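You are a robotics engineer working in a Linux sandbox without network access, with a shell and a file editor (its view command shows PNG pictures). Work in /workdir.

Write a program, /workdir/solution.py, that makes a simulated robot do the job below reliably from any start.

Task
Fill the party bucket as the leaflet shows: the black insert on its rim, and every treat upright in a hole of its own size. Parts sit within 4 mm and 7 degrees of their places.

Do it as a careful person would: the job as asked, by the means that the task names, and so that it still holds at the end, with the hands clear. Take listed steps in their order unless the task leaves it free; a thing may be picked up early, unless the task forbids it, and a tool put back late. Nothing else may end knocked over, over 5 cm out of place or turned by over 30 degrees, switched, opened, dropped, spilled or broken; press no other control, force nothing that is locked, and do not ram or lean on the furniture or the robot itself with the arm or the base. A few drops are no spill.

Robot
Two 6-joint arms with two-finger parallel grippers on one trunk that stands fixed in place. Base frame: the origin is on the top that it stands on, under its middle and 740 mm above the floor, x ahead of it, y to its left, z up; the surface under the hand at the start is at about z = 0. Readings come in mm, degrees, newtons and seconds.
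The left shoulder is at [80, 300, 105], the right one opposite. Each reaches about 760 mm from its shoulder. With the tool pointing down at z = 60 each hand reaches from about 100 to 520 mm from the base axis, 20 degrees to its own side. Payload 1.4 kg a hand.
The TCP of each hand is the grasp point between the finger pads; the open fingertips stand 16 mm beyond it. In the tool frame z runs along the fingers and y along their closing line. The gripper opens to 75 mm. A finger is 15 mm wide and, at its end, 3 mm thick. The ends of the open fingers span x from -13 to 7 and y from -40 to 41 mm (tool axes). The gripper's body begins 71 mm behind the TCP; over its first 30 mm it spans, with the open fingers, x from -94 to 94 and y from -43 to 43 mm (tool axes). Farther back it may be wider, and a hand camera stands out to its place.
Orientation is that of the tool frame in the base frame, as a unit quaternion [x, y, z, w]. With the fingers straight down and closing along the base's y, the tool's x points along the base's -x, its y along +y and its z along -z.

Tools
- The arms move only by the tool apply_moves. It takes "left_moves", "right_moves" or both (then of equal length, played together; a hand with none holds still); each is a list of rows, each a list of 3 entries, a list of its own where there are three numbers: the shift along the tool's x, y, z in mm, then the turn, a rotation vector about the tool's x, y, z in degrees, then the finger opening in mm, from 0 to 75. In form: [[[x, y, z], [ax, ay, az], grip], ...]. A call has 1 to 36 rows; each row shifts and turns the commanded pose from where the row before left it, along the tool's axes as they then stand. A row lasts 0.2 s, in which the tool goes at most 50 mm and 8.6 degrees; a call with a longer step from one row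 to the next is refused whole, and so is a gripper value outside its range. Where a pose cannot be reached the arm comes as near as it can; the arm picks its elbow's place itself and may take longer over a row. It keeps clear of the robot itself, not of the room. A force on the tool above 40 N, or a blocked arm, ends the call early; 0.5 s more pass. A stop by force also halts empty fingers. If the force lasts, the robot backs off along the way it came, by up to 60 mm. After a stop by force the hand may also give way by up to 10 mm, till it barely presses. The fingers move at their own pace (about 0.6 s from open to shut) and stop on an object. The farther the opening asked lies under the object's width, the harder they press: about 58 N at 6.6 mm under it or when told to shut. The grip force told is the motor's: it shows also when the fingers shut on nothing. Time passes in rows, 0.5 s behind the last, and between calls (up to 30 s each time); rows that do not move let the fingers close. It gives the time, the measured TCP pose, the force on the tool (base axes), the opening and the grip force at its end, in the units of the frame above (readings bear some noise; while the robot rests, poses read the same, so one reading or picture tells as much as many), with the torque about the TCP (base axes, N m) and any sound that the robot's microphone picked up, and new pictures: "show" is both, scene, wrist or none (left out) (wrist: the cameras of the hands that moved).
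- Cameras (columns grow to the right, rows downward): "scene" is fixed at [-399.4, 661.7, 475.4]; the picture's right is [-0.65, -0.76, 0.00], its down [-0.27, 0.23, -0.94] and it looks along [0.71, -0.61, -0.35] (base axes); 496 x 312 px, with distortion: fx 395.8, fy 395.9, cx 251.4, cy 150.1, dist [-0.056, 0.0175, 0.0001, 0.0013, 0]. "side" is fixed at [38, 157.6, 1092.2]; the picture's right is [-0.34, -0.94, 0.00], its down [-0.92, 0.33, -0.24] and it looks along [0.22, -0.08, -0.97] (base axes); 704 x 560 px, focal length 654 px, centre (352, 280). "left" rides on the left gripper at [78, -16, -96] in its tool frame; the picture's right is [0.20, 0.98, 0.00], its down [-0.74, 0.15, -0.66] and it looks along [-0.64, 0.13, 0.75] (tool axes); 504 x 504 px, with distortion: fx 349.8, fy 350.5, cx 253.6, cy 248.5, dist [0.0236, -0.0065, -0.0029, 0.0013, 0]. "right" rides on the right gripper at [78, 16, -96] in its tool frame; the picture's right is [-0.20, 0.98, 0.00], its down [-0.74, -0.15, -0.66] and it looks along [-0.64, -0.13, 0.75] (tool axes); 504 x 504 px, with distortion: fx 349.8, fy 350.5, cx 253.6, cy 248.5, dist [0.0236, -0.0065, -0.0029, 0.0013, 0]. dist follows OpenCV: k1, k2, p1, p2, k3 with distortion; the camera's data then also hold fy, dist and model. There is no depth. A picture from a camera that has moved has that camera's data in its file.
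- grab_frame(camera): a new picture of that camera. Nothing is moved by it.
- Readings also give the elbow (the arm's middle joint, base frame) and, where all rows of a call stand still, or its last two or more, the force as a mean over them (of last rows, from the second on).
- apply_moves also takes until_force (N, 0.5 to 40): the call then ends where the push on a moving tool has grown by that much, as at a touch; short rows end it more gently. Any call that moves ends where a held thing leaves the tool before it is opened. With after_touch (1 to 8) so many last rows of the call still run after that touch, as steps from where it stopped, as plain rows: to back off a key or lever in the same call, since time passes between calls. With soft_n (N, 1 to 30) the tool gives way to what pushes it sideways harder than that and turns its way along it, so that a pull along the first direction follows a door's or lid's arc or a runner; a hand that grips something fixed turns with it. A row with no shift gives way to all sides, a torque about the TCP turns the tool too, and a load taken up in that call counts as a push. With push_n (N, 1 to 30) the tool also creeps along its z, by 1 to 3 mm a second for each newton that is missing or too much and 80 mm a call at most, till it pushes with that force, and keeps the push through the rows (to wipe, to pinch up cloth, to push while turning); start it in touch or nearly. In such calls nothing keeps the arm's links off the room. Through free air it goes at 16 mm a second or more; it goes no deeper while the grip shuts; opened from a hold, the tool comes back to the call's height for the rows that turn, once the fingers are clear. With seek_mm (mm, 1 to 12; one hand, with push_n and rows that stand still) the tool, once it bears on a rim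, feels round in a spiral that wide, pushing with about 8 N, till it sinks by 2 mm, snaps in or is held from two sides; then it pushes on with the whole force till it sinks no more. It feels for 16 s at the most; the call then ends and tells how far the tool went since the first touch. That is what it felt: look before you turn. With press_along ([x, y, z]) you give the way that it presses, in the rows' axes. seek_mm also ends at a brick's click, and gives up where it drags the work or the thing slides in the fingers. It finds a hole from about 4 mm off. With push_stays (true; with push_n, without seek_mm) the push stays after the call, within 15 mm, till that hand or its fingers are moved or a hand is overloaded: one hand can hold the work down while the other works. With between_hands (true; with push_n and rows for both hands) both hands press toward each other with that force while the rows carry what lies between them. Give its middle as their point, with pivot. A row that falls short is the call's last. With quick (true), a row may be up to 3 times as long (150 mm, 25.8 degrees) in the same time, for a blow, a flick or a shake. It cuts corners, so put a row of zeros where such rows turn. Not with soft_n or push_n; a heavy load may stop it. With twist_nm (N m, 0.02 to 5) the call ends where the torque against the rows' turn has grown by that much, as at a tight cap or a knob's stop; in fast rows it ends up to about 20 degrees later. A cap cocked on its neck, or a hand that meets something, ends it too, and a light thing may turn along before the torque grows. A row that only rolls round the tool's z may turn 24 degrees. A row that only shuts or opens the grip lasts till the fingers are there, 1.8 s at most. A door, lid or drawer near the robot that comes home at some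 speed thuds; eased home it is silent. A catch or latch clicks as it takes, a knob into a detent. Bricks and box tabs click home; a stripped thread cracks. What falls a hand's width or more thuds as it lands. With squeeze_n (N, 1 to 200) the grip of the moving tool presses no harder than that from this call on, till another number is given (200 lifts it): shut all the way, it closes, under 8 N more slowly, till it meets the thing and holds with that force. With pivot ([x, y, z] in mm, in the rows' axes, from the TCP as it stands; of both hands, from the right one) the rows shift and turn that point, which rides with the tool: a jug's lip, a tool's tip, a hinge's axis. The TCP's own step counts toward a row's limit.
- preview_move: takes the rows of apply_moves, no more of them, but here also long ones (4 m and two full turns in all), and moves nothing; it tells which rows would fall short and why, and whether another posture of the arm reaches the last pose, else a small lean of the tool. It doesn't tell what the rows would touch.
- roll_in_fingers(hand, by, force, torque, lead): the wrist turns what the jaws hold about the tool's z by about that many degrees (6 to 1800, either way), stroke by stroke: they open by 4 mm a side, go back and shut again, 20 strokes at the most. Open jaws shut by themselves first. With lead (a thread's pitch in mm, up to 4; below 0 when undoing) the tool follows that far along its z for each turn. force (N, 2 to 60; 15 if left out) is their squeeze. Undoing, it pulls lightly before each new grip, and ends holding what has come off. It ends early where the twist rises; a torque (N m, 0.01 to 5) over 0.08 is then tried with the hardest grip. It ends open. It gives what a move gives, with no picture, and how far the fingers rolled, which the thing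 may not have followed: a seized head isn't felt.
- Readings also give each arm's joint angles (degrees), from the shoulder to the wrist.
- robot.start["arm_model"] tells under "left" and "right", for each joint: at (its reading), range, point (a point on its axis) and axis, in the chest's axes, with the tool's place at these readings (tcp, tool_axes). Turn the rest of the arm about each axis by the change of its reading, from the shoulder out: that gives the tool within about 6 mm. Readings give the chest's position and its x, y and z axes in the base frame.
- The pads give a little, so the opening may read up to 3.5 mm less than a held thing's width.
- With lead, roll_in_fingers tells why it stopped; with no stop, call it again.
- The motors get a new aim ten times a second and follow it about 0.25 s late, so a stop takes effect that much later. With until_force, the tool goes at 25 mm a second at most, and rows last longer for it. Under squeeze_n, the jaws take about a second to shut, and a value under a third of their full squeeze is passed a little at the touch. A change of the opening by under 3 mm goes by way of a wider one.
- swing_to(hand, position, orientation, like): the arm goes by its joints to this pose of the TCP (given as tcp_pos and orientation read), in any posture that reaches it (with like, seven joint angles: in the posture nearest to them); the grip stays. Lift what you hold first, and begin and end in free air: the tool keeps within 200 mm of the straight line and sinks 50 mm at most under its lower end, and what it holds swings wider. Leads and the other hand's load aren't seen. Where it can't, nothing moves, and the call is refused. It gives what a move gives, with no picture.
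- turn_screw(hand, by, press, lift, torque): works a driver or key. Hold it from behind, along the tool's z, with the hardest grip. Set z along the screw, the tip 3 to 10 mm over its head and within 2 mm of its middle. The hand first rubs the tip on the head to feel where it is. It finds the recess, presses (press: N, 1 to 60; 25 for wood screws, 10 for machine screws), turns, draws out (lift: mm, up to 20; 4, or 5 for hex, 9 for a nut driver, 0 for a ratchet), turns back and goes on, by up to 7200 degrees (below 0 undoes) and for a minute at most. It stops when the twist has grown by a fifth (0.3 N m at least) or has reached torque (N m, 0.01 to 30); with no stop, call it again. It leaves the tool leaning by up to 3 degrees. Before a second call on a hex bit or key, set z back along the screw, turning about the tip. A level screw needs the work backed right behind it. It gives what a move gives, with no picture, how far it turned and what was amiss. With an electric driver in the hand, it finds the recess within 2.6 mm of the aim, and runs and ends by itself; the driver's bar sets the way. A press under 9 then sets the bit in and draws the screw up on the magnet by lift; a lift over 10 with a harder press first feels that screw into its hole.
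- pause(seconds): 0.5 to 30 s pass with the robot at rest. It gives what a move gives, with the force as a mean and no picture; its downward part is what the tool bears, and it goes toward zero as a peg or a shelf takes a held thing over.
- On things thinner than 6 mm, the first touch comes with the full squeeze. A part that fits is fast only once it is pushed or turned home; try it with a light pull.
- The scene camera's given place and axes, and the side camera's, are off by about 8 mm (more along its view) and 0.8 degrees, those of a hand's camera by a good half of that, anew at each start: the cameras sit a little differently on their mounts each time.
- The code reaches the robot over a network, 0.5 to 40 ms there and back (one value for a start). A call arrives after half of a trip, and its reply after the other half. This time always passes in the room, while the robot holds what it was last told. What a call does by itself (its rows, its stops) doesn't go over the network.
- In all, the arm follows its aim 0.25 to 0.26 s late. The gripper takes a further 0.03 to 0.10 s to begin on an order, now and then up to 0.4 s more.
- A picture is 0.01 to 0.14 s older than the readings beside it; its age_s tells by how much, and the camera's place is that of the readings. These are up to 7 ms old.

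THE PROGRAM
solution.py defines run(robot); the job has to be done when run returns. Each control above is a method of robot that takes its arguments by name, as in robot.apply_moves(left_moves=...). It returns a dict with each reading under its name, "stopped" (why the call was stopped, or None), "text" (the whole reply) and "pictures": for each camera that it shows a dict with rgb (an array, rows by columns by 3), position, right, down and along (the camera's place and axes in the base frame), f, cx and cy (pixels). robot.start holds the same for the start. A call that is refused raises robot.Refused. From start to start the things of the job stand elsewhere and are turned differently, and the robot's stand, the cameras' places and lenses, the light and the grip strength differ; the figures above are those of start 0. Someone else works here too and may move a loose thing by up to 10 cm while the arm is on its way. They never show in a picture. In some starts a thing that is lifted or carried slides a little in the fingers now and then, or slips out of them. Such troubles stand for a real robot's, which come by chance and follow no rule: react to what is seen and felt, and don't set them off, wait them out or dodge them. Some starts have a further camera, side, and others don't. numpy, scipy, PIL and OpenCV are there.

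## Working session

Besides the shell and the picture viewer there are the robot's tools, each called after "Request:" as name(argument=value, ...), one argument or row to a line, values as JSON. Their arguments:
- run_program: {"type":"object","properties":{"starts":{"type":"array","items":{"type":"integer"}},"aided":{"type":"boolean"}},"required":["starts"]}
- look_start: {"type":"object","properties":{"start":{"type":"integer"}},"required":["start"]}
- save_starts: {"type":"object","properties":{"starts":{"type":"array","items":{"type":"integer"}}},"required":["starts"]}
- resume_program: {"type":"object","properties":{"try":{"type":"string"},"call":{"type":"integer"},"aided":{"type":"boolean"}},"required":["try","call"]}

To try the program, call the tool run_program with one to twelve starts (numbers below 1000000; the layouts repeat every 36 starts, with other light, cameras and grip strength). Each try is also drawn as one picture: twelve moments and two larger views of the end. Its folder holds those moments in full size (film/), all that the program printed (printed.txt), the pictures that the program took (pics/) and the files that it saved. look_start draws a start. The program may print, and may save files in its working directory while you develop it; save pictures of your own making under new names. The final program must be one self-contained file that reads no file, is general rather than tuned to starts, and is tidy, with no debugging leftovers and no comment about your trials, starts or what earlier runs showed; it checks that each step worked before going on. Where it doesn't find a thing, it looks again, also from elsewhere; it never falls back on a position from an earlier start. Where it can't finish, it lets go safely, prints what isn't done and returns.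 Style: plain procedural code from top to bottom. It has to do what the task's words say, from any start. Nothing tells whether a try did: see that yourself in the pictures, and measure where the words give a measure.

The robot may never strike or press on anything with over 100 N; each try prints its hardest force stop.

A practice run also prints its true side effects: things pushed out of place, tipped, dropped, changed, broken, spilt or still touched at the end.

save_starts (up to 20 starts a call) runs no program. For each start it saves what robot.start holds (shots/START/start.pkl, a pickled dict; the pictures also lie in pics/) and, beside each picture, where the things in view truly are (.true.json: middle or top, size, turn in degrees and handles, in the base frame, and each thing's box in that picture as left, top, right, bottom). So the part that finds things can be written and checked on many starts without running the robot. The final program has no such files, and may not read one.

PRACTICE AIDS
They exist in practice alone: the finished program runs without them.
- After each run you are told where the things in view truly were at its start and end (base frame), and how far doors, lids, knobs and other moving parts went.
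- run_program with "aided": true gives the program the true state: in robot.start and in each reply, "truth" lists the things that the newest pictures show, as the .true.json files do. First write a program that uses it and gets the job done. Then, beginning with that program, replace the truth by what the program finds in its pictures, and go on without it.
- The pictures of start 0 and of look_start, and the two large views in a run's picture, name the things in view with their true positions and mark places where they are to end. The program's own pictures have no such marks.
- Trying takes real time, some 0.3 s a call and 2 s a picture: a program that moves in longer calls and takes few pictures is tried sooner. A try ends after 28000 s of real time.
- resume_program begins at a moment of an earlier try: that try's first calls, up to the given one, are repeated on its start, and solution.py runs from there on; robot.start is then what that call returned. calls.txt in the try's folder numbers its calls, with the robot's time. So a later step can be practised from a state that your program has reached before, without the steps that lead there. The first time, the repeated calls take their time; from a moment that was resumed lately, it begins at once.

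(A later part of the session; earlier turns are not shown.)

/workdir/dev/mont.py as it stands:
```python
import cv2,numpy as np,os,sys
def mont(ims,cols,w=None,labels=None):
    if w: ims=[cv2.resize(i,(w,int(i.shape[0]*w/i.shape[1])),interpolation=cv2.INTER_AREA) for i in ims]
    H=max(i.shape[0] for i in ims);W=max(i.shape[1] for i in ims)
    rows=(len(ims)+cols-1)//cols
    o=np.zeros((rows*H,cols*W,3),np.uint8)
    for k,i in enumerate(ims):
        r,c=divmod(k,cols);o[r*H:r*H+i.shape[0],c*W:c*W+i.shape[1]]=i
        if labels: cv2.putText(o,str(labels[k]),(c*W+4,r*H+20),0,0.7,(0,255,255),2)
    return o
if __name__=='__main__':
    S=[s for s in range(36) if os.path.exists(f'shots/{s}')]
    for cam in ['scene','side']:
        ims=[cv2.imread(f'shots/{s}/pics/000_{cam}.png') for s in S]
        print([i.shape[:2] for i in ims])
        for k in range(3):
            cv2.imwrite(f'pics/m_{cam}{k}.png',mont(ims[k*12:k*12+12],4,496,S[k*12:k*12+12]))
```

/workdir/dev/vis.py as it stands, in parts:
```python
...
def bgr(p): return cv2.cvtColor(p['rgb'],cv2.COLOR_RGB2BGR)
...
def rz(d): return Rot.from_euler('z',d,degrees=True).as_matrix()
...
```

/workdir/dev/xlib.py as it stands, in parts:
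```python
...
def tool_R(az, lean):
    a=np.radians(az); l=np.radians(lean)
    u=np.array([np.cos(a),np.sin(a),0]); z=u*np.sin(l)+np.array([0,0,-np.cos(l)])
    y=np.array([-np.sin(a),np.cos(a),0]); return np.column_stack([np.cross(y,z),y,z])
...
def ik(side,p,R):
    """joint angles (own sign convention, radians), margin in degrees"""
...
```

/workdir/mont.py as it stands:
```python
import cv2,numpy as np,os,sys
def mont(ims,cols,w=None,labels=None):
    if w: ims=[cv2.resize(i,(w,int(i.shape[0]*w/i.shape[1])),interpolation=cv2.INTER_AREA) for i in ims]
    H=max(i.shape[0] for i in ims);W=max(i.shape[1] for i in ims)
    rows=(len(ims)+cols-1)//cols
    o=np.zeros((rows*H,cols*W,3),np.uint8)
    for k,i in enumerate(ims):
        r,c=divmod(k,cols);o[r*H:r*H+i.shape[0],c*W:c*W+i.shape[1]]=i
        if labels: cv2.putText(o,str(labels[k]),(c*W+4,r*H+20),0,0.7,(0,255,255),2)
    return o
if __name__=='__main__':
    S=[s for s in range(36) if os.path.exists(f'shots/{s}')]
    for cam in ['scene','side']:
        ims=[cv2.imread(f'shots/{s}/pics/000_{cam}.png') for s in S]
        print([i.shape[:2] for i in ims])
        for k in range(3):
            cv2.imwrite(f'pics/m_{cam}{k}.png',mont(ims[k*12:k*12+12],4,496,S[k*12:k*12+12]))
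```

```bash
cd /workdir && cat dev/x2.py && cat survey.py && python3 survey.py | head -80; cat shots/0/pics/*scene.true.json | head -c 2500
```

```text
def run(robot):
    st=robot.start
    cmd={s:pose(st,s) for s in ('left','right')}
    def go(side,p,az,lean,grip=75,show='wrist',tag='',**kw):
        p=np.array(p,float);R=tool_R(az,lean)
        rows=rows_between(*cmd[side],p,R,grip)
        rows+=[[[0,0,0],[0,0,0],grip]]*2
        r=call(robot,side,rows,tag,show=show,**kw); cmd[side]=(p,R)
        LOG[-1]['cmd']=(p,R)
        if 'reach' in r['text'] or r['stopped']: print(tag,r['text']); cmd[side]=pose(r,side)
        return r
    rng=np.random.default_rng(1)
    for side,y in (('left',300),('right',-300)):
        for g in (75,55,35,15,0):
            go(side,(330,y,160),0,5,grip=g,tag='fing')
    go('left',(330,300,160),0,5,grip=0,tag='fing')
    ins=truth(st,'treat insert')[0]; b=truth(st,'party bucket')[0]
    blk=np.mean(truth(st,'sweet tube'),0)
    for side,N in (('left',22),('right',16)):
      n=0
      for it in range(5000):
        tgt=(ins if side=='left' else blk).copy(); tgt[2]=27 if side=='left' else 50
        rel=tgt-BASE[side]; az=np.degrees(np.arctan2(rel[1],rel[0]))+rng.uniform(-60,60); lean=rng.uniform(0,35)
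        R=tool_R(az,lean); dist=rng.uniform(170,260)
        d=np.array([-np.sin(np.radians(rng.uniform(18,32))),rng.uniform(-.1,.1),0]); d[2]=np.sqrt(1-d@d)
        p=tgt-R@d*dist-R@np.array([78,0,-96])
        cam=p+R@np.array([78,0,-96])
        if p[2]<(85 if side=='left' else 135) or p[0]>430 or np.hypot(*(cam-BASE[side])[:2])<130 or p[1]<-380: continue
        pts=np.array([p,cam,p+R@[-44,0,-80]])
        if ((np.hypot(*(pts-b)[:,:2].T)<160)&(pts[:,2]<190)).any(): continue
        if not path_ok(side,*cmd[side],p,R): continue
        r=go(side,p,az,lean,grip=30,tag='view'); n+=1
        t=truth(r,'treat insert')
        if t: ins=t[0]
        if n>=N: break
    save()
import json,glob,os,pickle,numpy as np
for s in range(36):
    d=f'shots/{s}/pics'
    if not os.path.exists(d): continue
    T={}
    for f in glob.glob(d+'/*.true.json'):
        for t in json.load(open(f))['things']:
            T[(t['name'],tuple(t['centre']))]=t
    st=pickle.load(open(f'shots/{s}/start.pkl','rb'))
    print('==',s,list(st['pictures']),st['left_tcp_pos'],st['right_tcp_pos'], np.round(st['pictures']['scene']['position']), np.round(st['pictures']['side']['position']) if 'side' in st['pictures'] else None)
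    names={}
    for (n,c),t in T.items(): names.setdefault(n,[]).append(t)
    for n,l in names.items():
        print('   ',n,l[0]['size'],l[0]['foot_top_z'],[tuple(int(x) for x in t['centre'][:2]) for t in l], l[0]['yaw'])
== 0 ['scene', 'right', 'left', 'side'] [395.9, 297.1, 115.3] [397.9, -296.8, 120.4] [-399.  662.  475.] [  38.  158. 1092.]
    party bucket [174.0, 174.0, 144.0] [0.0, 144.0] [(310, 128)] 179.0
    treat insert [178.0, 178.0, 49.0] [0.0, 49.0] [(261, 354)] -80.0
    sweet tube [25.0, 25.0, 79.0] [5.0, 84.0] [(325, -22), (313, -79), (302, -136), (290, -192)] 46.0
    bubble tube [17.0, 17.0, 75.0] [5.0, 80.0] [(262, -9), (251, -66), (239, -123), (227, -180)] -102.0
    pumpkin lollipop [27.0, 27.0, 98.0] [4.0, 104.0] [(387, -36), (377, -93), (366, -149), (355, -205)] -166.0
    ball of twine [74.0, 74.0, 72.0] [0.0, 72.0] [(271, -342)] -78.0
    leaflet [420.0, 193.0, 265.0] [0.0, 265.0] [(581, 288)] -86.0
== 1 ['scene', 'right', 'left', 'side'] [396.0, 296.6, 113.3] [397.7, -297.2, 120.2] [-408. 1085.  640.] [ -66.  322. 1406.]
    party bucket [174.0, 174.0, 144.0] [0.0, 144.0] [(335, 130)] -167.0
    treat insert [178.0, 178.0, 49.0] [0.0, 49.0] [(272, 408)] -67.0
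    sweet tube [25.0, 25.0, 79.0] [5.0, 84.0] [(281, -39), (299, -94), (316, -149), (334, -204)] 76.0
    bubble tube [17.0, 17.0, 75.0] [5.0, 80.0] [(220, -58), (238, -113), (255, -169), (273, -224)] -72.0
    pumpkin lollipop [27.0, 27.0, 98.0] [4.0, 104.0] [(342, -21), (361, -76), (379, -130), (397, -184)] -136.0
    ball of twine [74.0, 74.0, 72.0] [0.0, 72.0] [(246, -352)] -73.0
    treat block [220.0, 175.0, 26.0] [0.0, 26.0] [(308, -121)] -72.0
== 2 ['scene', 'right', 'left', 'side'] [398.7, 297.0, 117.7] [397.8, -296.9, 121.1] [ -64.  -44. 1105.] [ 430.  621. 1427.]
    party bucket [174.0, 174.0, 144.0] [0.0, 144.0] [(318, 125)] -180.0
    treat insert [178.0, 178.0, 49.0] [0.0, 49.0] [(336, 354)] -72.0
    sweet tube [25.0, 25.0, 79.0] [5.0, 84.0] [(355, -19), (350, -77), (345, -135), (340, -192)] 53.0
    bubble tube [17.0, 17.0, 75.0] [5.0, 80.0] [(291, -14), (286, -71), (281, -129), (276, -187)] -95.0
    pumpkin lollipop [27.0, 27.0, 98.0] [4.0, 104.0] [(418, -26), (414, -84), (410, -141), (405, -198)] -159.0
    ball of twine [74.0, 74.0, 72.0] [0.0, 72.0] [(255, -286)] -85.0
    leaflet [420.0, 193.0, 265.0] [0.0, 265.0] [(593, 396)] -98.0
== 3 ['scene', 'right', 'left', 'side'] [397.1, 296.7, 113.0] [398.1, -297.4, 120.0] [-253.  852.  541.] [-128.  278. 1075.]
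    party bucket [174.0, 174.0, 144.0] [0.0, 144.0] [(302, 117)] 180.0
    treat insert [178.0, 178.0, 49.0] [0.0, 49.0] [(300, 377)] -67.0
    sweet tube [25.0, 25.0, 79.0] [5.0, 84.0] [(173, -26), (185, -82), (196, -139), (207, -196)] 69.0
    bubble tube [17.0, 17.0, 75.0] [5.0, 80.0] [(111, -38), (122, -95), (133, -152), (145, -209)] -79.0
    pumpkin lollipop [27.0, 27.0, 98.0] [4.0, 104.0] [(236, -15), (249, -71), (261, -127), (272, -183)] -143.0
    leaflet [420.0, 193.0, 265.0] [0.0, 265.0] [(567, 267)] -95.0
    ball of twine [74.0, 74.0, 72.0] [0.0, 72.0] [(237, -339)] -67.0
== 4 ['scene', 'right', 'left', 'side'] [399.2, 297.1, 118.0] [398.3, -297.1, 120.8] [-319.  684.  511.] [ -96.  261. 1392.]
    party bucket [174.0, 174.0, 144.0] [0.0, 144.0] [(295, 125)] 180.0
    treat insert [178.0, 178.0, 49.0] [0.0, 49.0] [(334, 338)] -77.0
    sweet tube [25.0, 25.0, 79.0] [5.0, 84.0] [(355, -17), (362, -75), (368, -132), (375, -190)] 65.0
    bubble tube [17.0, 17.0, 75.0] [5.0, 80.0] [(291, -25), (298, -82), (305, -140), (312, -197)] -83.0
    pumpkin lollipop [27.0, 27.0, 98.0] [4.0, 104.0] [(418, -11), (426, -69), (434, -125), (441, -182)] -147.0
    ball of twine [74.0, 74.0, 72.0] [0.0, 72.0] [(321, -343)] -101.0
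    leaflet [420.0, 193.0, 265.0] [0.0, 265.0] [(572, 276)] -90.0
== 5 ['scene', 'right', 'left', 'side'] [395.9, 297.1, 128.0] [397.9, -297.0, 123.4] [-455.  768.  552.] [ 200.  175. 1199.]
    party bucket [174.0, 174.0, 144.0] [0.0, 144.0] [(271, 119)] -163.0
    treat insert [178.0, 178.0, 49.0] [0.0, 49.0] [(334, 400)] -90.0
    sweet tube [25.0, 25.0, 79.0] [5.0, 84.0] [(191, -39), (184, -96), (177, -154), (170, -211)] 51.0
    bubble tube [17.0, 17.0, 75.0] [5.0, 80.0] [(128, -31), (121, -88), (113, -146), (106, -203)] -97.0
    pumpkin lollipop [27.0, 27.0, 98.0] [4.0, 104.0] [(254, -48), (248, -106), (242, -163), (235, -219)] -161.0
    ball of twine [74.0, 74.0, 72.0] [0.0, 72.0] [(285, -359)] -106.0
    leaflet [420.0, 193.0, 265.0] [0.0, 265.0] [(612, 366)] -87.0
== 6 ['scene', 'right', 'left', 'side'] [397.8, 297.0, 106.8] [397.2, -297.3, 121.5] [-232.  753.  560.] [  -8.   26. 1058.]
    party bucket [174.0, 174.0, 144.0] [0.0, 144.0] [(300, 139)] 177.0
    treat insert [178.0, 178.0, 49.0] [0.0, 49.0] [(307, 392)] -86.0
    sweet tube [25.0, 25.0, 79.0] [5.0, 84.0] [(345, -46), (339, -104), (333, -162), (327, -219)] 52.0
    bubble tube [17.0, 17.0, 75.0] [5.0, 80.0] [(282, -39), (275, -97), (269, -155), (263, -212)] -96.0
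    pumpkin lollipop [27.0, 27.0, 98.0] [4.0, 104.0] [(408, -55), (403, -112), (398, -169), (392, -226)] -160.0
    leaflet [420.0, 193.0, 265.0] [0.0, 265.0] [(549, 266)] -93.0
    ball of twine [74.0, 74.0, 72.0] [0.0, 72.0] [(264, -330)] -117.0
== 7 ['scene', 'right', 'left', 'side'] [397.1, 296.9, 132.4] [397.8, -297.5, 119.6] [-324.  689.  532.] [-125.  152. 1393.]
    party bucket [174.0, 174.0, 144.0] [0.0, 144.0] [(263, 122)] -180.0
    treat insert [178.0, 178.0, 49.0] [0.0, 49.0] [(249, 364)] -63.0
    sweet tube [25.0, 25.0, 79.0] [5.0, 84.0] [(279, -39), (298, -94), (317, -149), (336, -204)] 77.0
    bubble tube [17.0, 17.0, 75.0] [5.0, 80.0] [(218, -61), (237, -115), (257, -170), (276, -225)] -71.0
    pumpkin lollipop [27.0, 27.0, 98.0] [4.0, 104.0] [(339, -20), (360, -74), (379, -128), (398, -181)] -135.0
    ball of twine [74.0, 74.0, 72.0] [0.0, 72.0] [(317, -328)] -62.0
    treat block [220.0, 175.0, 26.0] [0.0, 26.0] [(307, -122)] -71.0
== 9 ['scene', 'right', 'left', 'side'] [397.1, 297.0, 116.7] [397.7, -297.1, 120.7] [-470.  706.  495.] [ -66.  265. 1105.]
    party bucket [174.0, 174.0, 144.0] [0.0, 144.0] [(330, 144)] -175.0
    treat insert [178.0, 178.0, 49.0] [0.0, 49.0] [(320, 381)] -61.0
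    sweet tube [25.0, 25.0, 79.0] [5.0, 84.0] [(253, -24), (236, -80), (219, -135), (202, -191)] 41.0
    bubble tube [17.0, 17.0, 75.0] [5.0, 80.0] [(191, -6), (175, -61), (158, -117), (141, -172)] -107.0
    pumpkin lollipop [27.0, 27.0, 98.0] [4.0, 104.0] [(313, -44), (298, -100), (282, -155), (266, -209)] -171.0
    ball of twine [74.0, 74.0, 72.0] [0.0, 72.0] [(273, -299)] -87.0
    leaflet [420.0, 193.0, 265.0] [0.0, 265.0] [(575, 335)] -85.0
== 10 ['scene', 'right', 'left', 'side'] [398.1, 296.6, 104.3] [398.0, -297.3, 119.2] [-86.  24. 625.] [ 100.  227. 1087.]
    party bucket [174.0, 174.0, 144.0] [0.0, 144.0] [(241, 76)] 149.0
    treat insert [178.0, 178.0, 49.0] [0.0, 49.0] [(258, 378)] -78.0
    sweet tube [25.0, 25.0, 79.0] [5.0, 84.0] [(263, -43), (269, -101), (274, -159), (280, -217)] 64.0
    bubble tube [17.0, 17.0, 75.0] [5.0, 80.0] [(199, -50), (205, -107), (210, -165), (216, -223)] -84.0
    pumpkin lollipop [27.0, 27.0, 98.0] [4.0, 104.0] [(327, -39), (333, -97), (340, -153), (345, -210)] -148.0
    leaflet [420.0, 193.0, 265.0] [0.0, 265.0] [(547, 233)] -98.0
    ball of twine [74.0, 74.0, 72.0] [0.0, 72.0] [(232, -313)] -87.0
{"time_s": 0.0, "things": [{"name": "party bucket", "centre": [310.0, 128.0, 72.0], "size": [174.0, 174.0, 144.0], "yaw": 179.0, "tilt": 0, "foot_top_z": [0.0, 144.0], "box": [186, 142, 260, 214]}, {"name": "treat insert", "centre": [261.0, 354.0, 25.0], "size": [178.0, 178.0, 49.0], "yaw": -80.0, "tilt": 0, "foot_top_z": [0.0, 49.0], "box": [104, 218, 195, 276]}, {"name": "sweet tube", "centre": [325.0, -22.0, 45.0], "size": [25.0, 25.0, 79.0], "yaw": 46.0, "tilt": 0, "foot_top_z": [5.0, 84.0], "box": [260, 158, 269, 182]}, {"name": "sweet tube", "centre": [313.0, -79.0, 45.0], "size": [25.0, 25.0, 79.0], "yaw": 83.0, "tilt":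 0, "foot_top_z": [5.0, 84.0], "box": [278, 154, 287, 177]}, {"name": "sweet tube", "centre": [302.0, -136.0, 45.0], "size": [25.0, 25.0, 79.0], "yaw": 120.0, "tilt": 0, "foot_top_z": [5.0, 84.0], "box": [295, 151, 304, 173]}, {"name": "sweet tube", "centre": [290.0, -192.0, 45.0], "size": [25.0, 25.0, 79.0], "yaw": 157.0, "tilt": 0, "foot_top_z": [5.0, 84.0], "box": [311, 148, 320, 169]}, {"name": "bubble tube", "centre": [262.0, -9.0, 43.0], "size": [17.0, 17.0, 75.0], "yaw": -102.0, "tilt": 0, "foot_top_z": [5.0, 80.0], "box": [274, 168, 281, 190]}, {"name": "bubble tube", "centre": [251.0, -66.0, 43.0], "size": [17.0, 17.0, 75.0], "yaw": -65.0, "tilt": 0, "foot_top_z": [5.0, 80.0], "box": [292, 164, 299, 185]}, {"name": "bubble tube", "centre": [239.0, -123.0, 43.0], "size": [17.0, 17.0, 75.0], "yaw": -28.0, "tilt": 0, "foot_top_z": [5.0, 80.0], "box": [309, 159, 317, 181]}, {"name": "bubble tube", "centre": [227.0, -180.0, 43.0], "size": [17.0, 17.0, 75.0], "yaw": 9.0, "tilt": 0, "foot_top_z": [5.0, 80.0], "box": [326, 156, 333, 177]}, {"name": "pumpkin lollipop", "centre": [387.0, -36.0, 54.0], "size": [27.0, 27.0, 98.0], "yaw": -166.0, "tilt": 2, "foot_top_z": [4.0, 104.0]}, {"name": "pumpkin lollipop", "centre": [377.0, -93.0, 54.0], "size": [27.0, 27.0, 98.0], "yaw": -129.0, "tilt": 2, "foot_top_z": [4.0, 104.0], "box": [266, 141, 275, 168]}, {"name": "pumpkin lollipop", "centre": [366.0, -149.0, 54.0], "size": [27.0, 27.0, 98.0], "yaw": -92.0, "tilt": 2, "foot_top_z": [4.0, 104.0], "box": [282, 137, 291, 155]}, {"name": "pumpkin lollipop", "centre": [355.0, -205.0, 54.0], "size": [27.0, 27.0, 98.0], "yaw": -55.0, "tilt": 2, "foot_top_z": [4.0, 104.0], "box": [297, 134, 306, 151]}, {"name": "ball of twine", "centre": [271.0, -342.0, 36.0], "size": [74.0, 74.0, 72.0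], "yaw": -78.0, "tilt": 0, "foot_top_z": [0.0, 72.0], "box": Traceback (most recent call last):
  File "/workdir/survey.py", line 10, in <module>
    print('==',s,list(st['pictures']),st['left_tcp_pos'],st['right_tcp_pos'], np.round(st['pictures']['scene']['position']), np.round(st['pictures']['side']['position']) if 'side' in st['pictures'] else None)
    ~~~~~^^^^^^^^^^^^^^^^^^^^^^^^^^^^^^^^^^^^^^^^^^^^^^^^^^^^^^^^^^^^^^^^^^^^^^^^^^^^^^^^^^^^^^^^^^^^^^^^^^^^^^^^^^^^^^^^^^^^^^^^^^^^^^^^^^^^^^^^^^^^^^^^^^^^^^^^^^^^^^^^^^^^^^^^^^^^^^^^^^^^^^^^^^^^^^^^^^^^^^^
BrokenPipeError: [Errno 32] Broken pipe
```

View /workdir/start0/pics/000_side.png

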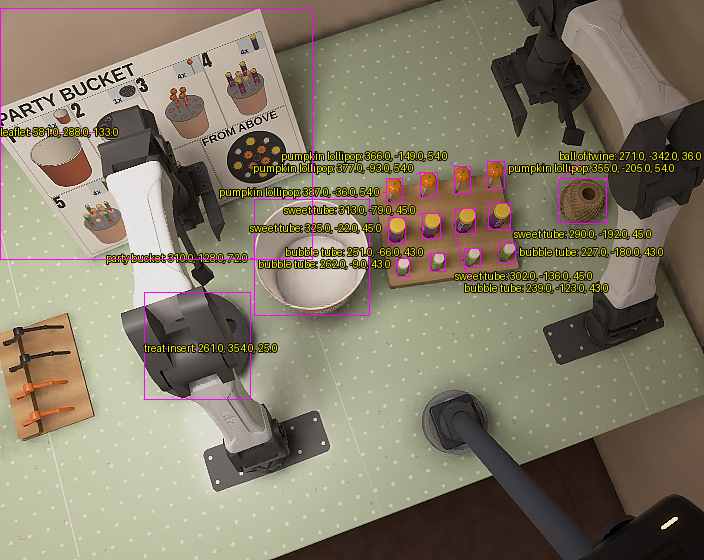

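View /workdir/start0/pics/000_scene.png

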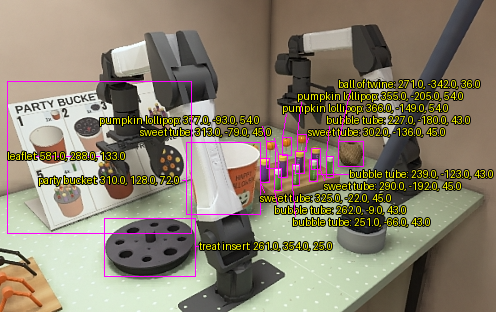

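```bash
cd /workdir && cat > dev/v1.py <<'E'
import sys; sys.path.insert(0,'dev')
from vis import *
from xlib import *
from mont import mont
ims=[]
for s in (1,2,4,6):
    L=pickle.load(open(f'runs/005_start{s}/log.pkl','rb'))
    V=[e for e in L if e['tag']=='view' and e['side']=='right']
    for e in V[2:14:6]: ims.append(cv2.rotate(bgr(e['r']['pictures']['right']),cv2.ROTATE_180))
cv2.imwrite('pics/a.png',mont(ims,4,480))
E
python3 dev/v1.py
```

```text
(no output)
```

View /workdir/pics/a.png

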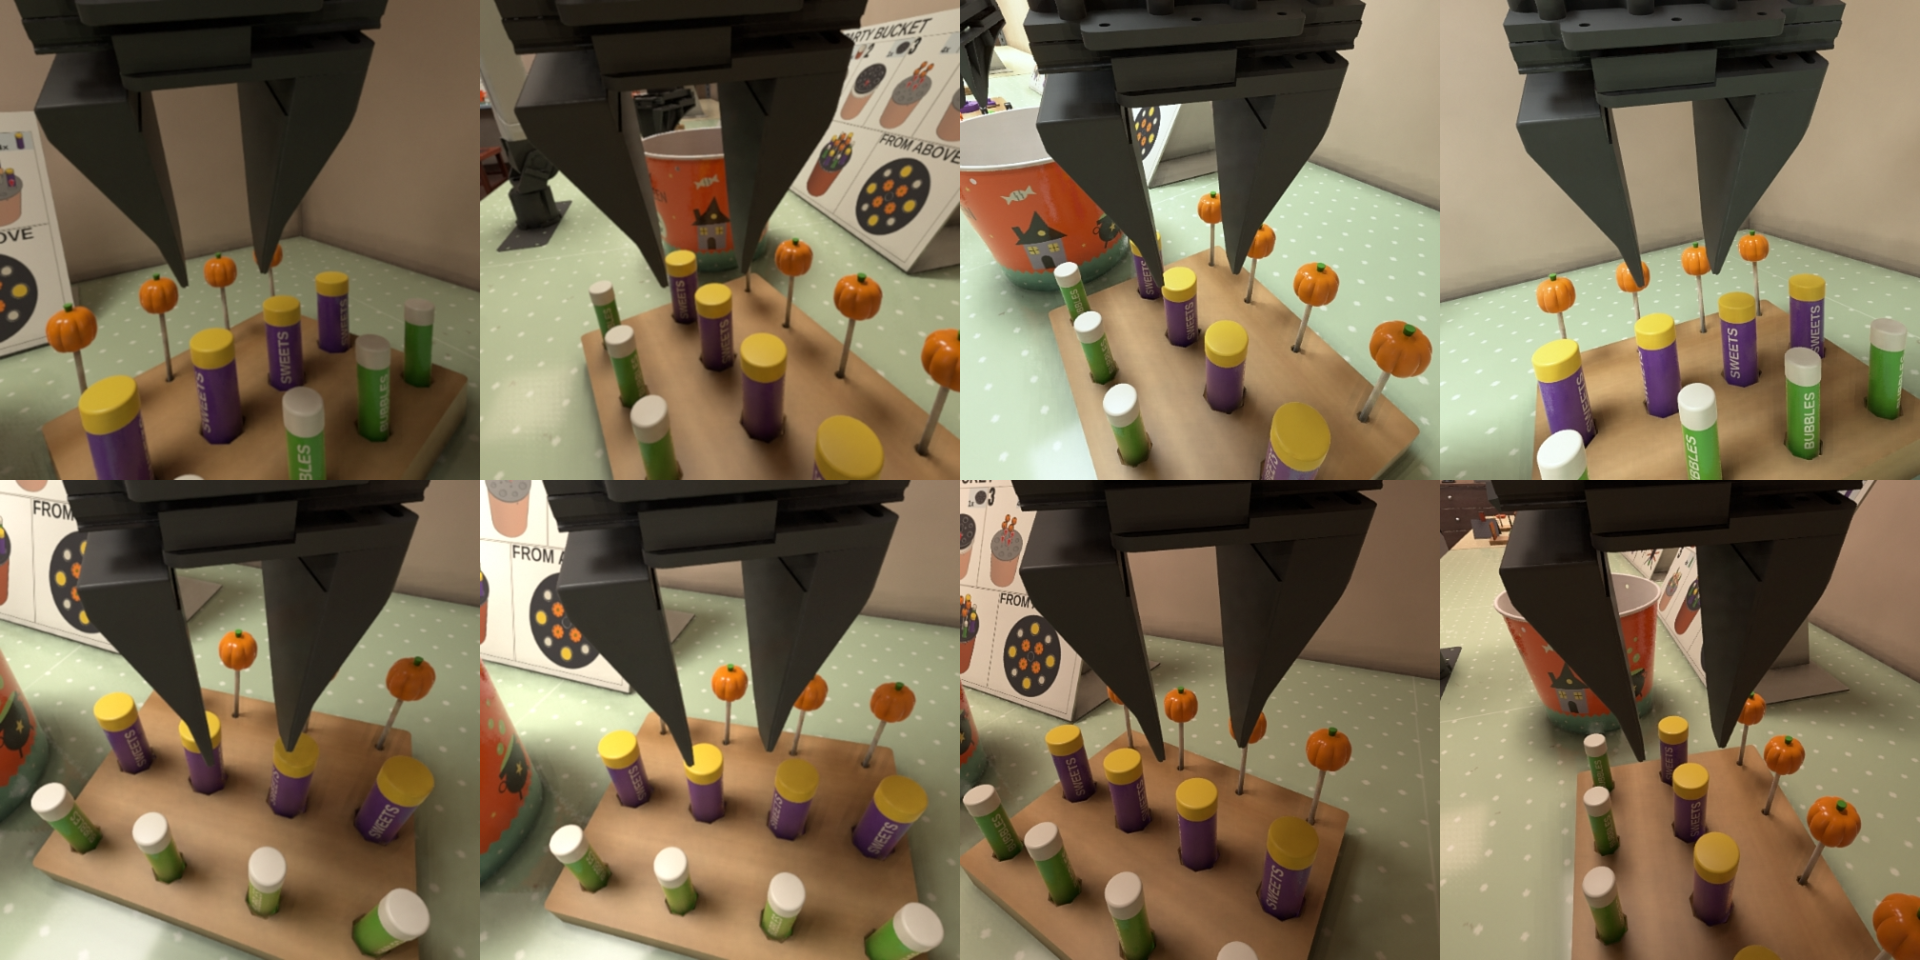

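```bash
cd /workdir && cat > dev/lay.py <<'E'
import json,glob,os,pickle,numpy as np
def layout(s):
    T={}
    for f in glob.glob(f'/workdir/shots/{s}/pics/*.true.json'):
        for t in json.load(open(f))['things']: T[(t['name'],tuple(t['centre']))]=t
    N={}
    for (n,c),t in T.items(): N.setdefault(n,[]).append(t)
    # block frame from treats: x along rows, y toward lollipops
    P={k:np.array([t['centre'][:2] for t in N.get(k,[])]).reshape(-1,2) for k in ('bubble tube','sweet tube','pumpkin lollipop')}
    best=None
    allp=[(p,i) for i,k in enumerate(P) for p in P[k]]
    for yaw in np.radians(np.arange(0,360,.5)):
        R=np.array([[np.cos(yaw),-np.sin(yaw)],[np.sin(yaw),np.cos(yaw)]])
        for j in range(4):
            c=allp[0][0]-R@[58*(j-1.5),64*(allp[0][1]-1)]
            e=0
            for p,i in allp:
                l=R.T@(p-c); e+=(l[1]-64*(i-1))**2+((l[0]-58*(np.arange(4)-1.5))**2).min()
            if best is None or e<best[0]: best=(e,c,np.degrees(yaw))
    return dict(N=N,block=best[1],byaw=best[2],n=len(allp),bucket=np.array(N['party bucket'][0]['centre'][:2]) if 'party bucket' in N else None,insert=np.array(N['treat insert'][0]['centre'][:2]) if 'treat insert' in N else None,iyaw=N['treat insert'][0]['yaw'] if 'treat insert' in N else None)
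STARTS=[s for s in range(36) if s not in (8,31)]
if __name__=='__main__':
    L={s:layout(s) for s in STARTS}; pickle.dump(L,open('/workdir/dev/lay.pkl','wb'))
    for s,l in L.items(): print(s,l['bucket'],l['insert'],l['iyaw'],l['block'].round(),l['byaw'],l['n'],[(k[:7],tuple(int(x) for x in v[0]['centre'][:2])) for k,v in l['N'].items() if k in('ball of twine','leaflet')])
E
python3 dev/lay.py
cat > dev/feas.py <<'E'
import sys; sys.path.insert(0,'dev')
from vis import *
from xlib import *
L=pickle.load(open('dev/lay.pkl','rb'))
KIND={'L':(13.5,98,84,29,45,1),'S':(12.5,79,72,60,0,0),'B':(8.5,75,68,62,45,-1)}
def hand(side,g):
    P=[]
    for z in np.arange(16,-57,-6.):
        t=np.interp(z,[-56,-12,16],[27,7.6,3]); xb=-7-(16-z)*.89
        for x in np.linspace(xb,6,2+int((6-xb)/14)):
            for y in (g/2,g/2+t): P+=[(x,y,z),(x,-y,z)]
    w=max(43,g/2+28)
    P+=[(x,y,z) for x in np.linspace(-94,6,6) for y in np.linspace(-w,w,6) for z in (-56,-100)]
    s=-17 if side=='left' else 17
    P+=[(86+a,s+b,-105+c) for a in (-15,0,15) for b in (-15,0,15) for c in (-15,0,15)]
    P+=[(x,s*.5,-112) for x in (10,30,50)]
    return np.array(P,float)
def hmap(cols,m):
    H=np.full((900,500),m,np.float32)
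    for x,y,r,z in sorted(cols,key=lambda c:c[3]): cv2.circle(H,(int((x+200)/2*16),int((y+900)/2*16)),int((r+m)/2*16),z+m,-1,shift=4)
    return H
def free(H,pts):
    i=np.clip(np.rint((pts[...,0]+200)/2).astype(int),0,499);j=np.clip(np.rint((pts[...,1]+900)/2).astype(int),0,899)
    return (pts[...,2]>H[j,i]).all(-1)
AZ=np.arange(0,360,7.5); LE=np.arange(0,61,5.)
RR=np.array([[tool_R(a,l) for a in AZ] for l in LE])
def feas(side,k,foot,H,up):
    r,ln,h=KIND[k][:3]; p=foot+[0,0,h]+RR@[2,0,0]
    ok=(ik(side,p,RR)[1]>4)&(ik(side,p+[0,0,up],RR)[1]>4)
    P=hand(side,2*r+8)
    ok&=free(H,p[...,None,:]+P@RR.swapaxes(-1,-2))
    return ok.any(1)
if __name__=='__main__':
  for s,l in L.items():
    if l['bucket'] is None: continue
    b=l['bucket']; Rb=rz(l['byaw'])
    slots={k:[np.r_[l['block'],5]+Rb@[58*(j-1.5),64*KIND[k][5],0] for j in range(4)] for k in KIND}
    fixed=[(0,0,55,999),(60,300,60,170),(60,-300,60,170),(*b,89,147),(*b,9,167)]
    out=f'{s:2d} '
    iy=20
    holes={k:[np.r_[b,124]+rz(iy+KIND[k][4]+90*j)@[KIND[k][3],0,0] for j in range(4)] for k in KIND}
    col=lambda k,p:(p[0],p[1],KIND[k][0],p[2]+KIND[k][1])
    for n,k in enumerate('LSB'):
        done='LSB'[:n]; rest='LSB'[n+1:]
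        base=fixed+[col(q,p) for q in done for p in holes[q]]+[col(q,p) for q in rest for p in slots[q]]
        slots[k].sort(key=lambda p:np.hypot(*(p[:2]-b))); holes[k].sort(key=lambda p:-np.hypot(*(p[:2]-l['block'])))
        F={}
        for side in ('left','right'):
            F[side]=(np.array([feas(side,k,p,hmap(base+[col(k,q) for q in slots[k][i+1:]],4),45) for i,p in enumerate(slots[k])]),
                     np.array([feas(side,k,p,hmap(base+[col(k,q) for q in holes[k][:i]],3),45) for i,p in enumerate(holes[k])]))
        out+=' | '+k+' '+' '.join(side[0]+':'+','.join(''.join('%d'%min(9,(LE[a&h].min()//10)) if (a&h).any() else '.' for h in F[side][1]) for a in F[side][0]) for side in F)
    print(out)
E
python3 dev/feas.py
```

```text
0 [310. 128.] [261. 354.] -80.0 [ 307. -107.] 258.5 12 [('ball of', (271, -342)), ('leaflet', (581, 288))]
1 [335. 130.] [272. 408.] -67.0 [ 307. -122.] 287.50000000000006 12 [('ball of', (246, -352))]
2 [318. 125.] [336. 354.] -72.0 [ 347. -106.] 265.0 12 [('ball of', (255, -286)), ('leaflet', (593, 396))]
3 [302. 117.] [300. 377.] -67.0 [ 190. -111.] 281.0 12 [('leaflet', (567, 267)), ('ball of', (237, -339))]
4 [295. 125.] [334. 338.] -77.0 [ 365. -104.] 277.0 12 [('ball of', (321, -343)), ('leaflet', (572, 276))]
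5 [271. 119.] [334. 400.] -90.0 [ 181. -125.] 263.0 12 [('ball of', (285, -359)), ('leaflet', (612, 366))]
6 [300. 139.] [307. 392.] -86.0 [ 336. -133.] 263.5 12 [('leaflet', (549, 266)), ('ball of', (264, -330))]
7 [263. 122.] [249. 364.] -63.0 [ 307. -122.] 289.5 12 [('ball of', (317, -328))]
9 [330. 144.] [320. 381.] -61.0 [ 228. -108.] 253.5 12 [('ball of', (273, -299)), ('leaflet', (575, 335))]
10 [241.  76.] [258. 378.] -78.0 [ 271. -130.] 275.5 12 [('leaflet', (547, 233)), ('ball of', (232, -313))]
11 [305. 136.] [304. 385.] -77.0 [ 344. -113.] 264.5 12 [('ball of', (335, -286)), ('leaflet', (594, 329))]
12 [288. -74.] [198. 139.] -86.0 [ 296. -308.] 268.5 12 []
13 [310. 120.] [247. 345.] -104.0 [ 375. -119.] 257.0 12 [('ball of', (328, -353)), ('leaflet', (554, 329))]
14 [295. 125.] [250. 319.] -91.0 [ 275. -102.] 280.5 12 [('leaflet', (545, 258)), ('ball of', (264, -317))]
15 [ 307. -105.] [177. 132.] -81.0 [ 328. -344.] 270.0 12 []
16 [308. 140.] [323. 403.] -63.0 [ 242. -118.] 261.0 12 [('ball of', (299, -323)), ('leaflet', (573, 189))]
17 [ 276. -185.] [211.  60.] -45.0 [ 287. -422.] 265.5 12 []
18 [ 293. -175.] [192.  54.] -79.0 [ 382. -415.] 254.5 12 []
19 [313. 183.] [288. 385.] -87.0 [ 277. -129.] 268.0 12 [('ball of', (231, -308)), ('leaflet', (589, 380))]
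20 [260. 131.] [270. 390.] -81.0 [ 344. -128.] 278.0 12 [('ball of', (260, -324)), ('leaflet', (567, 281))]
21 [ 304. -186.] [208.  84.] -75.0 [ 382. -433.] 270.5 12 []
22 [ 268. -143.] [185.  62.] -95.0 [ 295. -406.] 259.5 12 []
23 [280. 125.] [231. 352.] -101.0 [ 258. -123.] 281.5 12 [('leaflet', (525, 237)), ('ball of', (240, -330))]
24 [313. 133.] [269. 354.] -78.0 [ 354. -105.] 276.0 12 [('ball of', (306, -342)), ('leaflet', (555, 384))]
25 [336. 152.] [288. 373.] -90.0 [ 388. -119.] 239.0 12 [('leaflet', (574, 302)), ('ball of', (244, -326))]
26 [325. 119.] [271. 354.] -85.0 [ 192. -144.] 272.0 12 [('ball of', (235, -333)), ('leaflet', (576, 394))]
27 [251. 133.] [330. 352.] -84.0 [258. -88.] 270.0 12 [('leaflet', (565, 276)), ('ball of', (253, -313))]
28 [278. 130.] [247. 357.] -68.0 [269. -88.] 269.50000000000006 12 [('ball of', (275, -356)), ('leaflet', (581, 211))]
29 [295. 125.] [284. 346.] -116.0 [338. -98.] 265.0 12 [('ball of', (326, -303)), ('leaflet', (605, 387))]
30 [317. 127.] [270. 366.] -67.0 [ 186. -119.] 272.5 12 [('ball of', (281, -354)), ('leaflet', (616, 248))]
32 [264. 129.] [273. 375.] -101.0 [ 270. -113.] 263.0 12 [('ball of', (248, -300)), ('leaflet', (546, 445))]
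33 [217. -90.] [ 297. -351.] 68.0 [264. 139.] 89.0 12 [('ball of', (241, 352))]
34 [249. 127.] [276. 401.] -48.0 [ 181. -125.] 276.0 12 [('leaflet', (548, 334)), ('ball of', (245, -310))]
35 [266. 121.] [239. 338.] -100.0 [ 276. -121.] 268.0 12 [('ball of', (262, -324))]
 0  | L l:222.,222.,333.,444. r:444.,4445,4445,4445 | S l:2.22,2.22,2.22,3.3. r:..33,..33,..33,..33 | B l:.3..,.3..,.3..,.3.. r:...3,...3,...3,...3
 1  | L l:222.,222.,333.,444. r:5445,5445,5445,5445 | S l:2.32,2.32,2.32,3.3. r:..33,..33,..33,..33 | B l:.3..,.3..,.3..,.3.. r:...3,...3,...3,...3
 2  | L l:222.,222.,333.,44.. r:444.,444.,4446,4446 | S l:3.32,3.32,3.32,3.3. r:..33,..33,..33,..33 | B l:.3..,.3..,.3..,.3.. r:...3,...3,...3,...3
 3  | L l:223.,223.,223.,333. r:4446,4446,4446,4446 | S l:.323,.323,.323,.323 r:..33,..33,..33,..33 | B l:..3.,..3.,..3.,..3. r:...3,...3,...3,...3
 4  | L l:232.,232.,333.,44.. r:4445,4445,4445,4445 | S l:2.32,2.32,3.3.,4.4. r:..33,..33,..33,..33 | B l:.3..,.3..,.3..,.3.. r:...3,...3,...3,...3
 5  | L l:232.,232.,232.,333. r:4335,4335,4335,4335 | S l:2.32,2.32,2.32,2.32 r:..33,..33,..33,..33 | B l:.32.,.32.,.32.,.4.. r:...3,...3,...3,....
 6  | L l:222.,333.,444.,55.. r:4446,4446,4446,4446 | S l:3.32,3.32,3.3.,4.4. r:..33,..33,..33,..33 | B l:.3..,.3..,.3..,.3.. r:...3,...3,...3,...3
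 7  | L l:232.,232.,333.,444. r:4333,4333,4333,4333 | S l:2.32,2.32,2.32,3.3. r:..33,..33,..33,..33 | B l:.32.,.32.,.3..,.3.. r:...3,...3,...3,...3
 9  | L l:222.,222.,222.,333. r:5445,544.,5445,5445 | S l:2.22,2.22,2.22,2.22 r:..33,..33,..33,..33 | B l:.3..,.3..,.3..,.3.. r:...3,...3,...3,...3
10  | L l:....,232.,333.,444. r:3333,3333,3333,3333 | S l:....,2532,2532,353. r:..33,..32,..32,..32 | B l:.4..,.3..,.3..,.3.. r:...3,...3,...3,...3
11  | L l:222.,333.,333.,444. r:4445,4445,4445,4445 | S l:2.32,2.32,2.32,3.3. r:..33,..33,..33,..33 | B l:.3..,.3..,.3..,.3.. r:...3,...3,...3,...3
12  | L l:....,55..,....,.... r:223.,2235,2235,2235 | S l:555.,555.,666.,.... r:5222,5222,5222,5222 | B l:43..,44..,55..,.... r:...3,...3,...3,...3
13  | L l:333.,333.,444.,55.. r:4445,4445,4445,4445 | S l:2.22,2.22,3.3.,4.4. r:..33,..33,..33,..33 | B l:.3..,.3..,.3..,.3.. r:...3,...3,...3,...3
14  | L l:444.,232.,232.,333. r:4445,4445,4445,4445 | S l:2.32,2.32,2.32,3.3. r:..33,..33,..33,..33 | B l:.3..,.3..,.3..,.3.. r:...3,...3,...3,...3
15  | L l:....,....,....,.... r:2235,2235,2235,2235 | S l:....,666.,....,.... r:5222,5222,5222,5222 | B l:44..,55..,....,.... r:...3,...3,...3,...3
16  | L l:222.,222.,222.,333. r:4445,4445,4445,4445 | S l:2.22,2.22,2.22,3.3. r:..33,..33,..33,..33 | B l:.3..,.3..,.3..,.3.. r:...3,...3,...3,...3
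17  | L l:....,....,....,.... r:224.,224.,224.,224. | S l:....,....,....,.... r:5233,5233,5233,5233 | B l:....,....,....,.... r:...4,...4,...4,...4
18  | L l:....,....,....,.... r:225.,225.,225.,225. | S l:....,....,....,.... r:4323,4323,4323,4323 | B l:....,....,....,.... r:..3.,..3.,..3.,..3.
19  | L l:222.,222.,333.,444. r:5555,5555,5555,5555 | S l:2232,2232,2232,3.3. r:..44,..44,..44,..44 | B l:.32.,.32.,.32.,.3.. r:...3,...3,...3,...3
20  | L l:232.,232.,333.,55.. r:4436,4436,4436,4436 | S l:3.32,3.32,3.3.,4.4. r:..33,..33,..33,..33 | B l:.3..,.3..,.3..,.3.. r:...3,...3,...3,...3
21  | L l:....,....,....,.... r:2246,2246,2246,2246 | S l:....,....,....,.... r:3233,3233,3233,3233 | B l:....,....,....,.... r:.4.3,.4.3,.4.3,.4.3
22  | L l:....,....,....,.... r:223.,223.,223.,223. | S l:....,....,....,.... r:5223,5223,5223,5223 | B l:66..,66..,....,.... r:...3,...3,...3,...3
23  | L l:232.,232.,232.,333. r:4446,4446,4446,4446 | S l:3.32,3.32,3.32,3.3. r:..33,..33,..33,..33 | B l:.3..,.3..,.3..,.3.. r:...3,...3,...3,...3
24  | L l:232.,232.,333.,44.. r:4445,4445,4445,4445 | S l:2.32,2.32,2.32,3.3. r:..33,..33,..33,..33 | B l:.3..,.3..,.3..,.3.. r:...3,...3,...3,...3
25  | L l:333.,444.,44..,55.. r:5455,5455,5455,5455 | S l:2.22,2.22,3.3.,3.3. r:..34,..34,..34,..34 | B l:.3..,.3..,.3..,.3.. r:...3,...3,...3,...3
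26  | L l:223.,223.,223.,333. r:4445,4445,4445,4445 | S l:.223,.223,.223,.3.3 r:..33,..33,..33,..33 | B l:..3.,..3.,..3.,..4. r:...3,...3,...3,....
27  | L l:232.,232.,232.,333. r:4435,4435,4435,4435 | S l:4.4.,2.32,2.32,2.32 r:..33,..33,..33,..33 | B l:.32.,.32.,.32.,.32. r:...3,...3,...3,...3
28  | L l:232.,232.,232.,333. r:444.,4445,4445,4445 | S l:5.5.,2.22,2.22,2.22 r:..33,..33,..33,..33 | B l:.3..,.3..,.3..,.3.. r:...3,...3,...3,...3
29  | L l:232.,232.,333.,444. r:4445,444.,4445,4445 | S l:2.32,2.32,2.32,3.3. r:..33,..33,..33,..33 | B l:.4..,.3..,.3..,.3.. r:...3,...3,...3,...3
30  | L l:223.,223.,223.,333. r:4445,4445,4445,4445 | S l:.223,.223,.223,.223 r:..33,..33,..33,..33 | B l:..3.,..3.,..3.,..3. r:...3,...3,...3,....
32  | L l:232.,232.,333.,333. r:4436,4436,4436,4436 | S l:3.32,3.32,3.32,3.3. r:..33,..33,..33,..33 | B l:.3..,.3..,.3..,.3.. r:...3,...3,...3,...3
33  | L l:3534,3534,3534,3534 r:2223,2223,2223,3333 | S l:.543,.543,.543,.543 r:232.,232.,232.,33.. | B l:...3,...3,...3,...3 r:3...,3...,3...,4...
34  | L l:232.,232.,232.,333. r:4335,4335,4335,4335 | S l:2.32,2.32,2.32,2.32 r:..33,..33,..33,..33 | B l:.32.,.32.,.32.,.4.. r:...3,...3,...3,....
35  | L l:232.,232.,333.,444. r:4336,4336,4336,4336 | S l:3.32,3.32,3.32,3.3. r:..33,..33,..33,..33 | B l:.3..,.3..,.3..,.3.. r:...3,...3,...3,...3
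```

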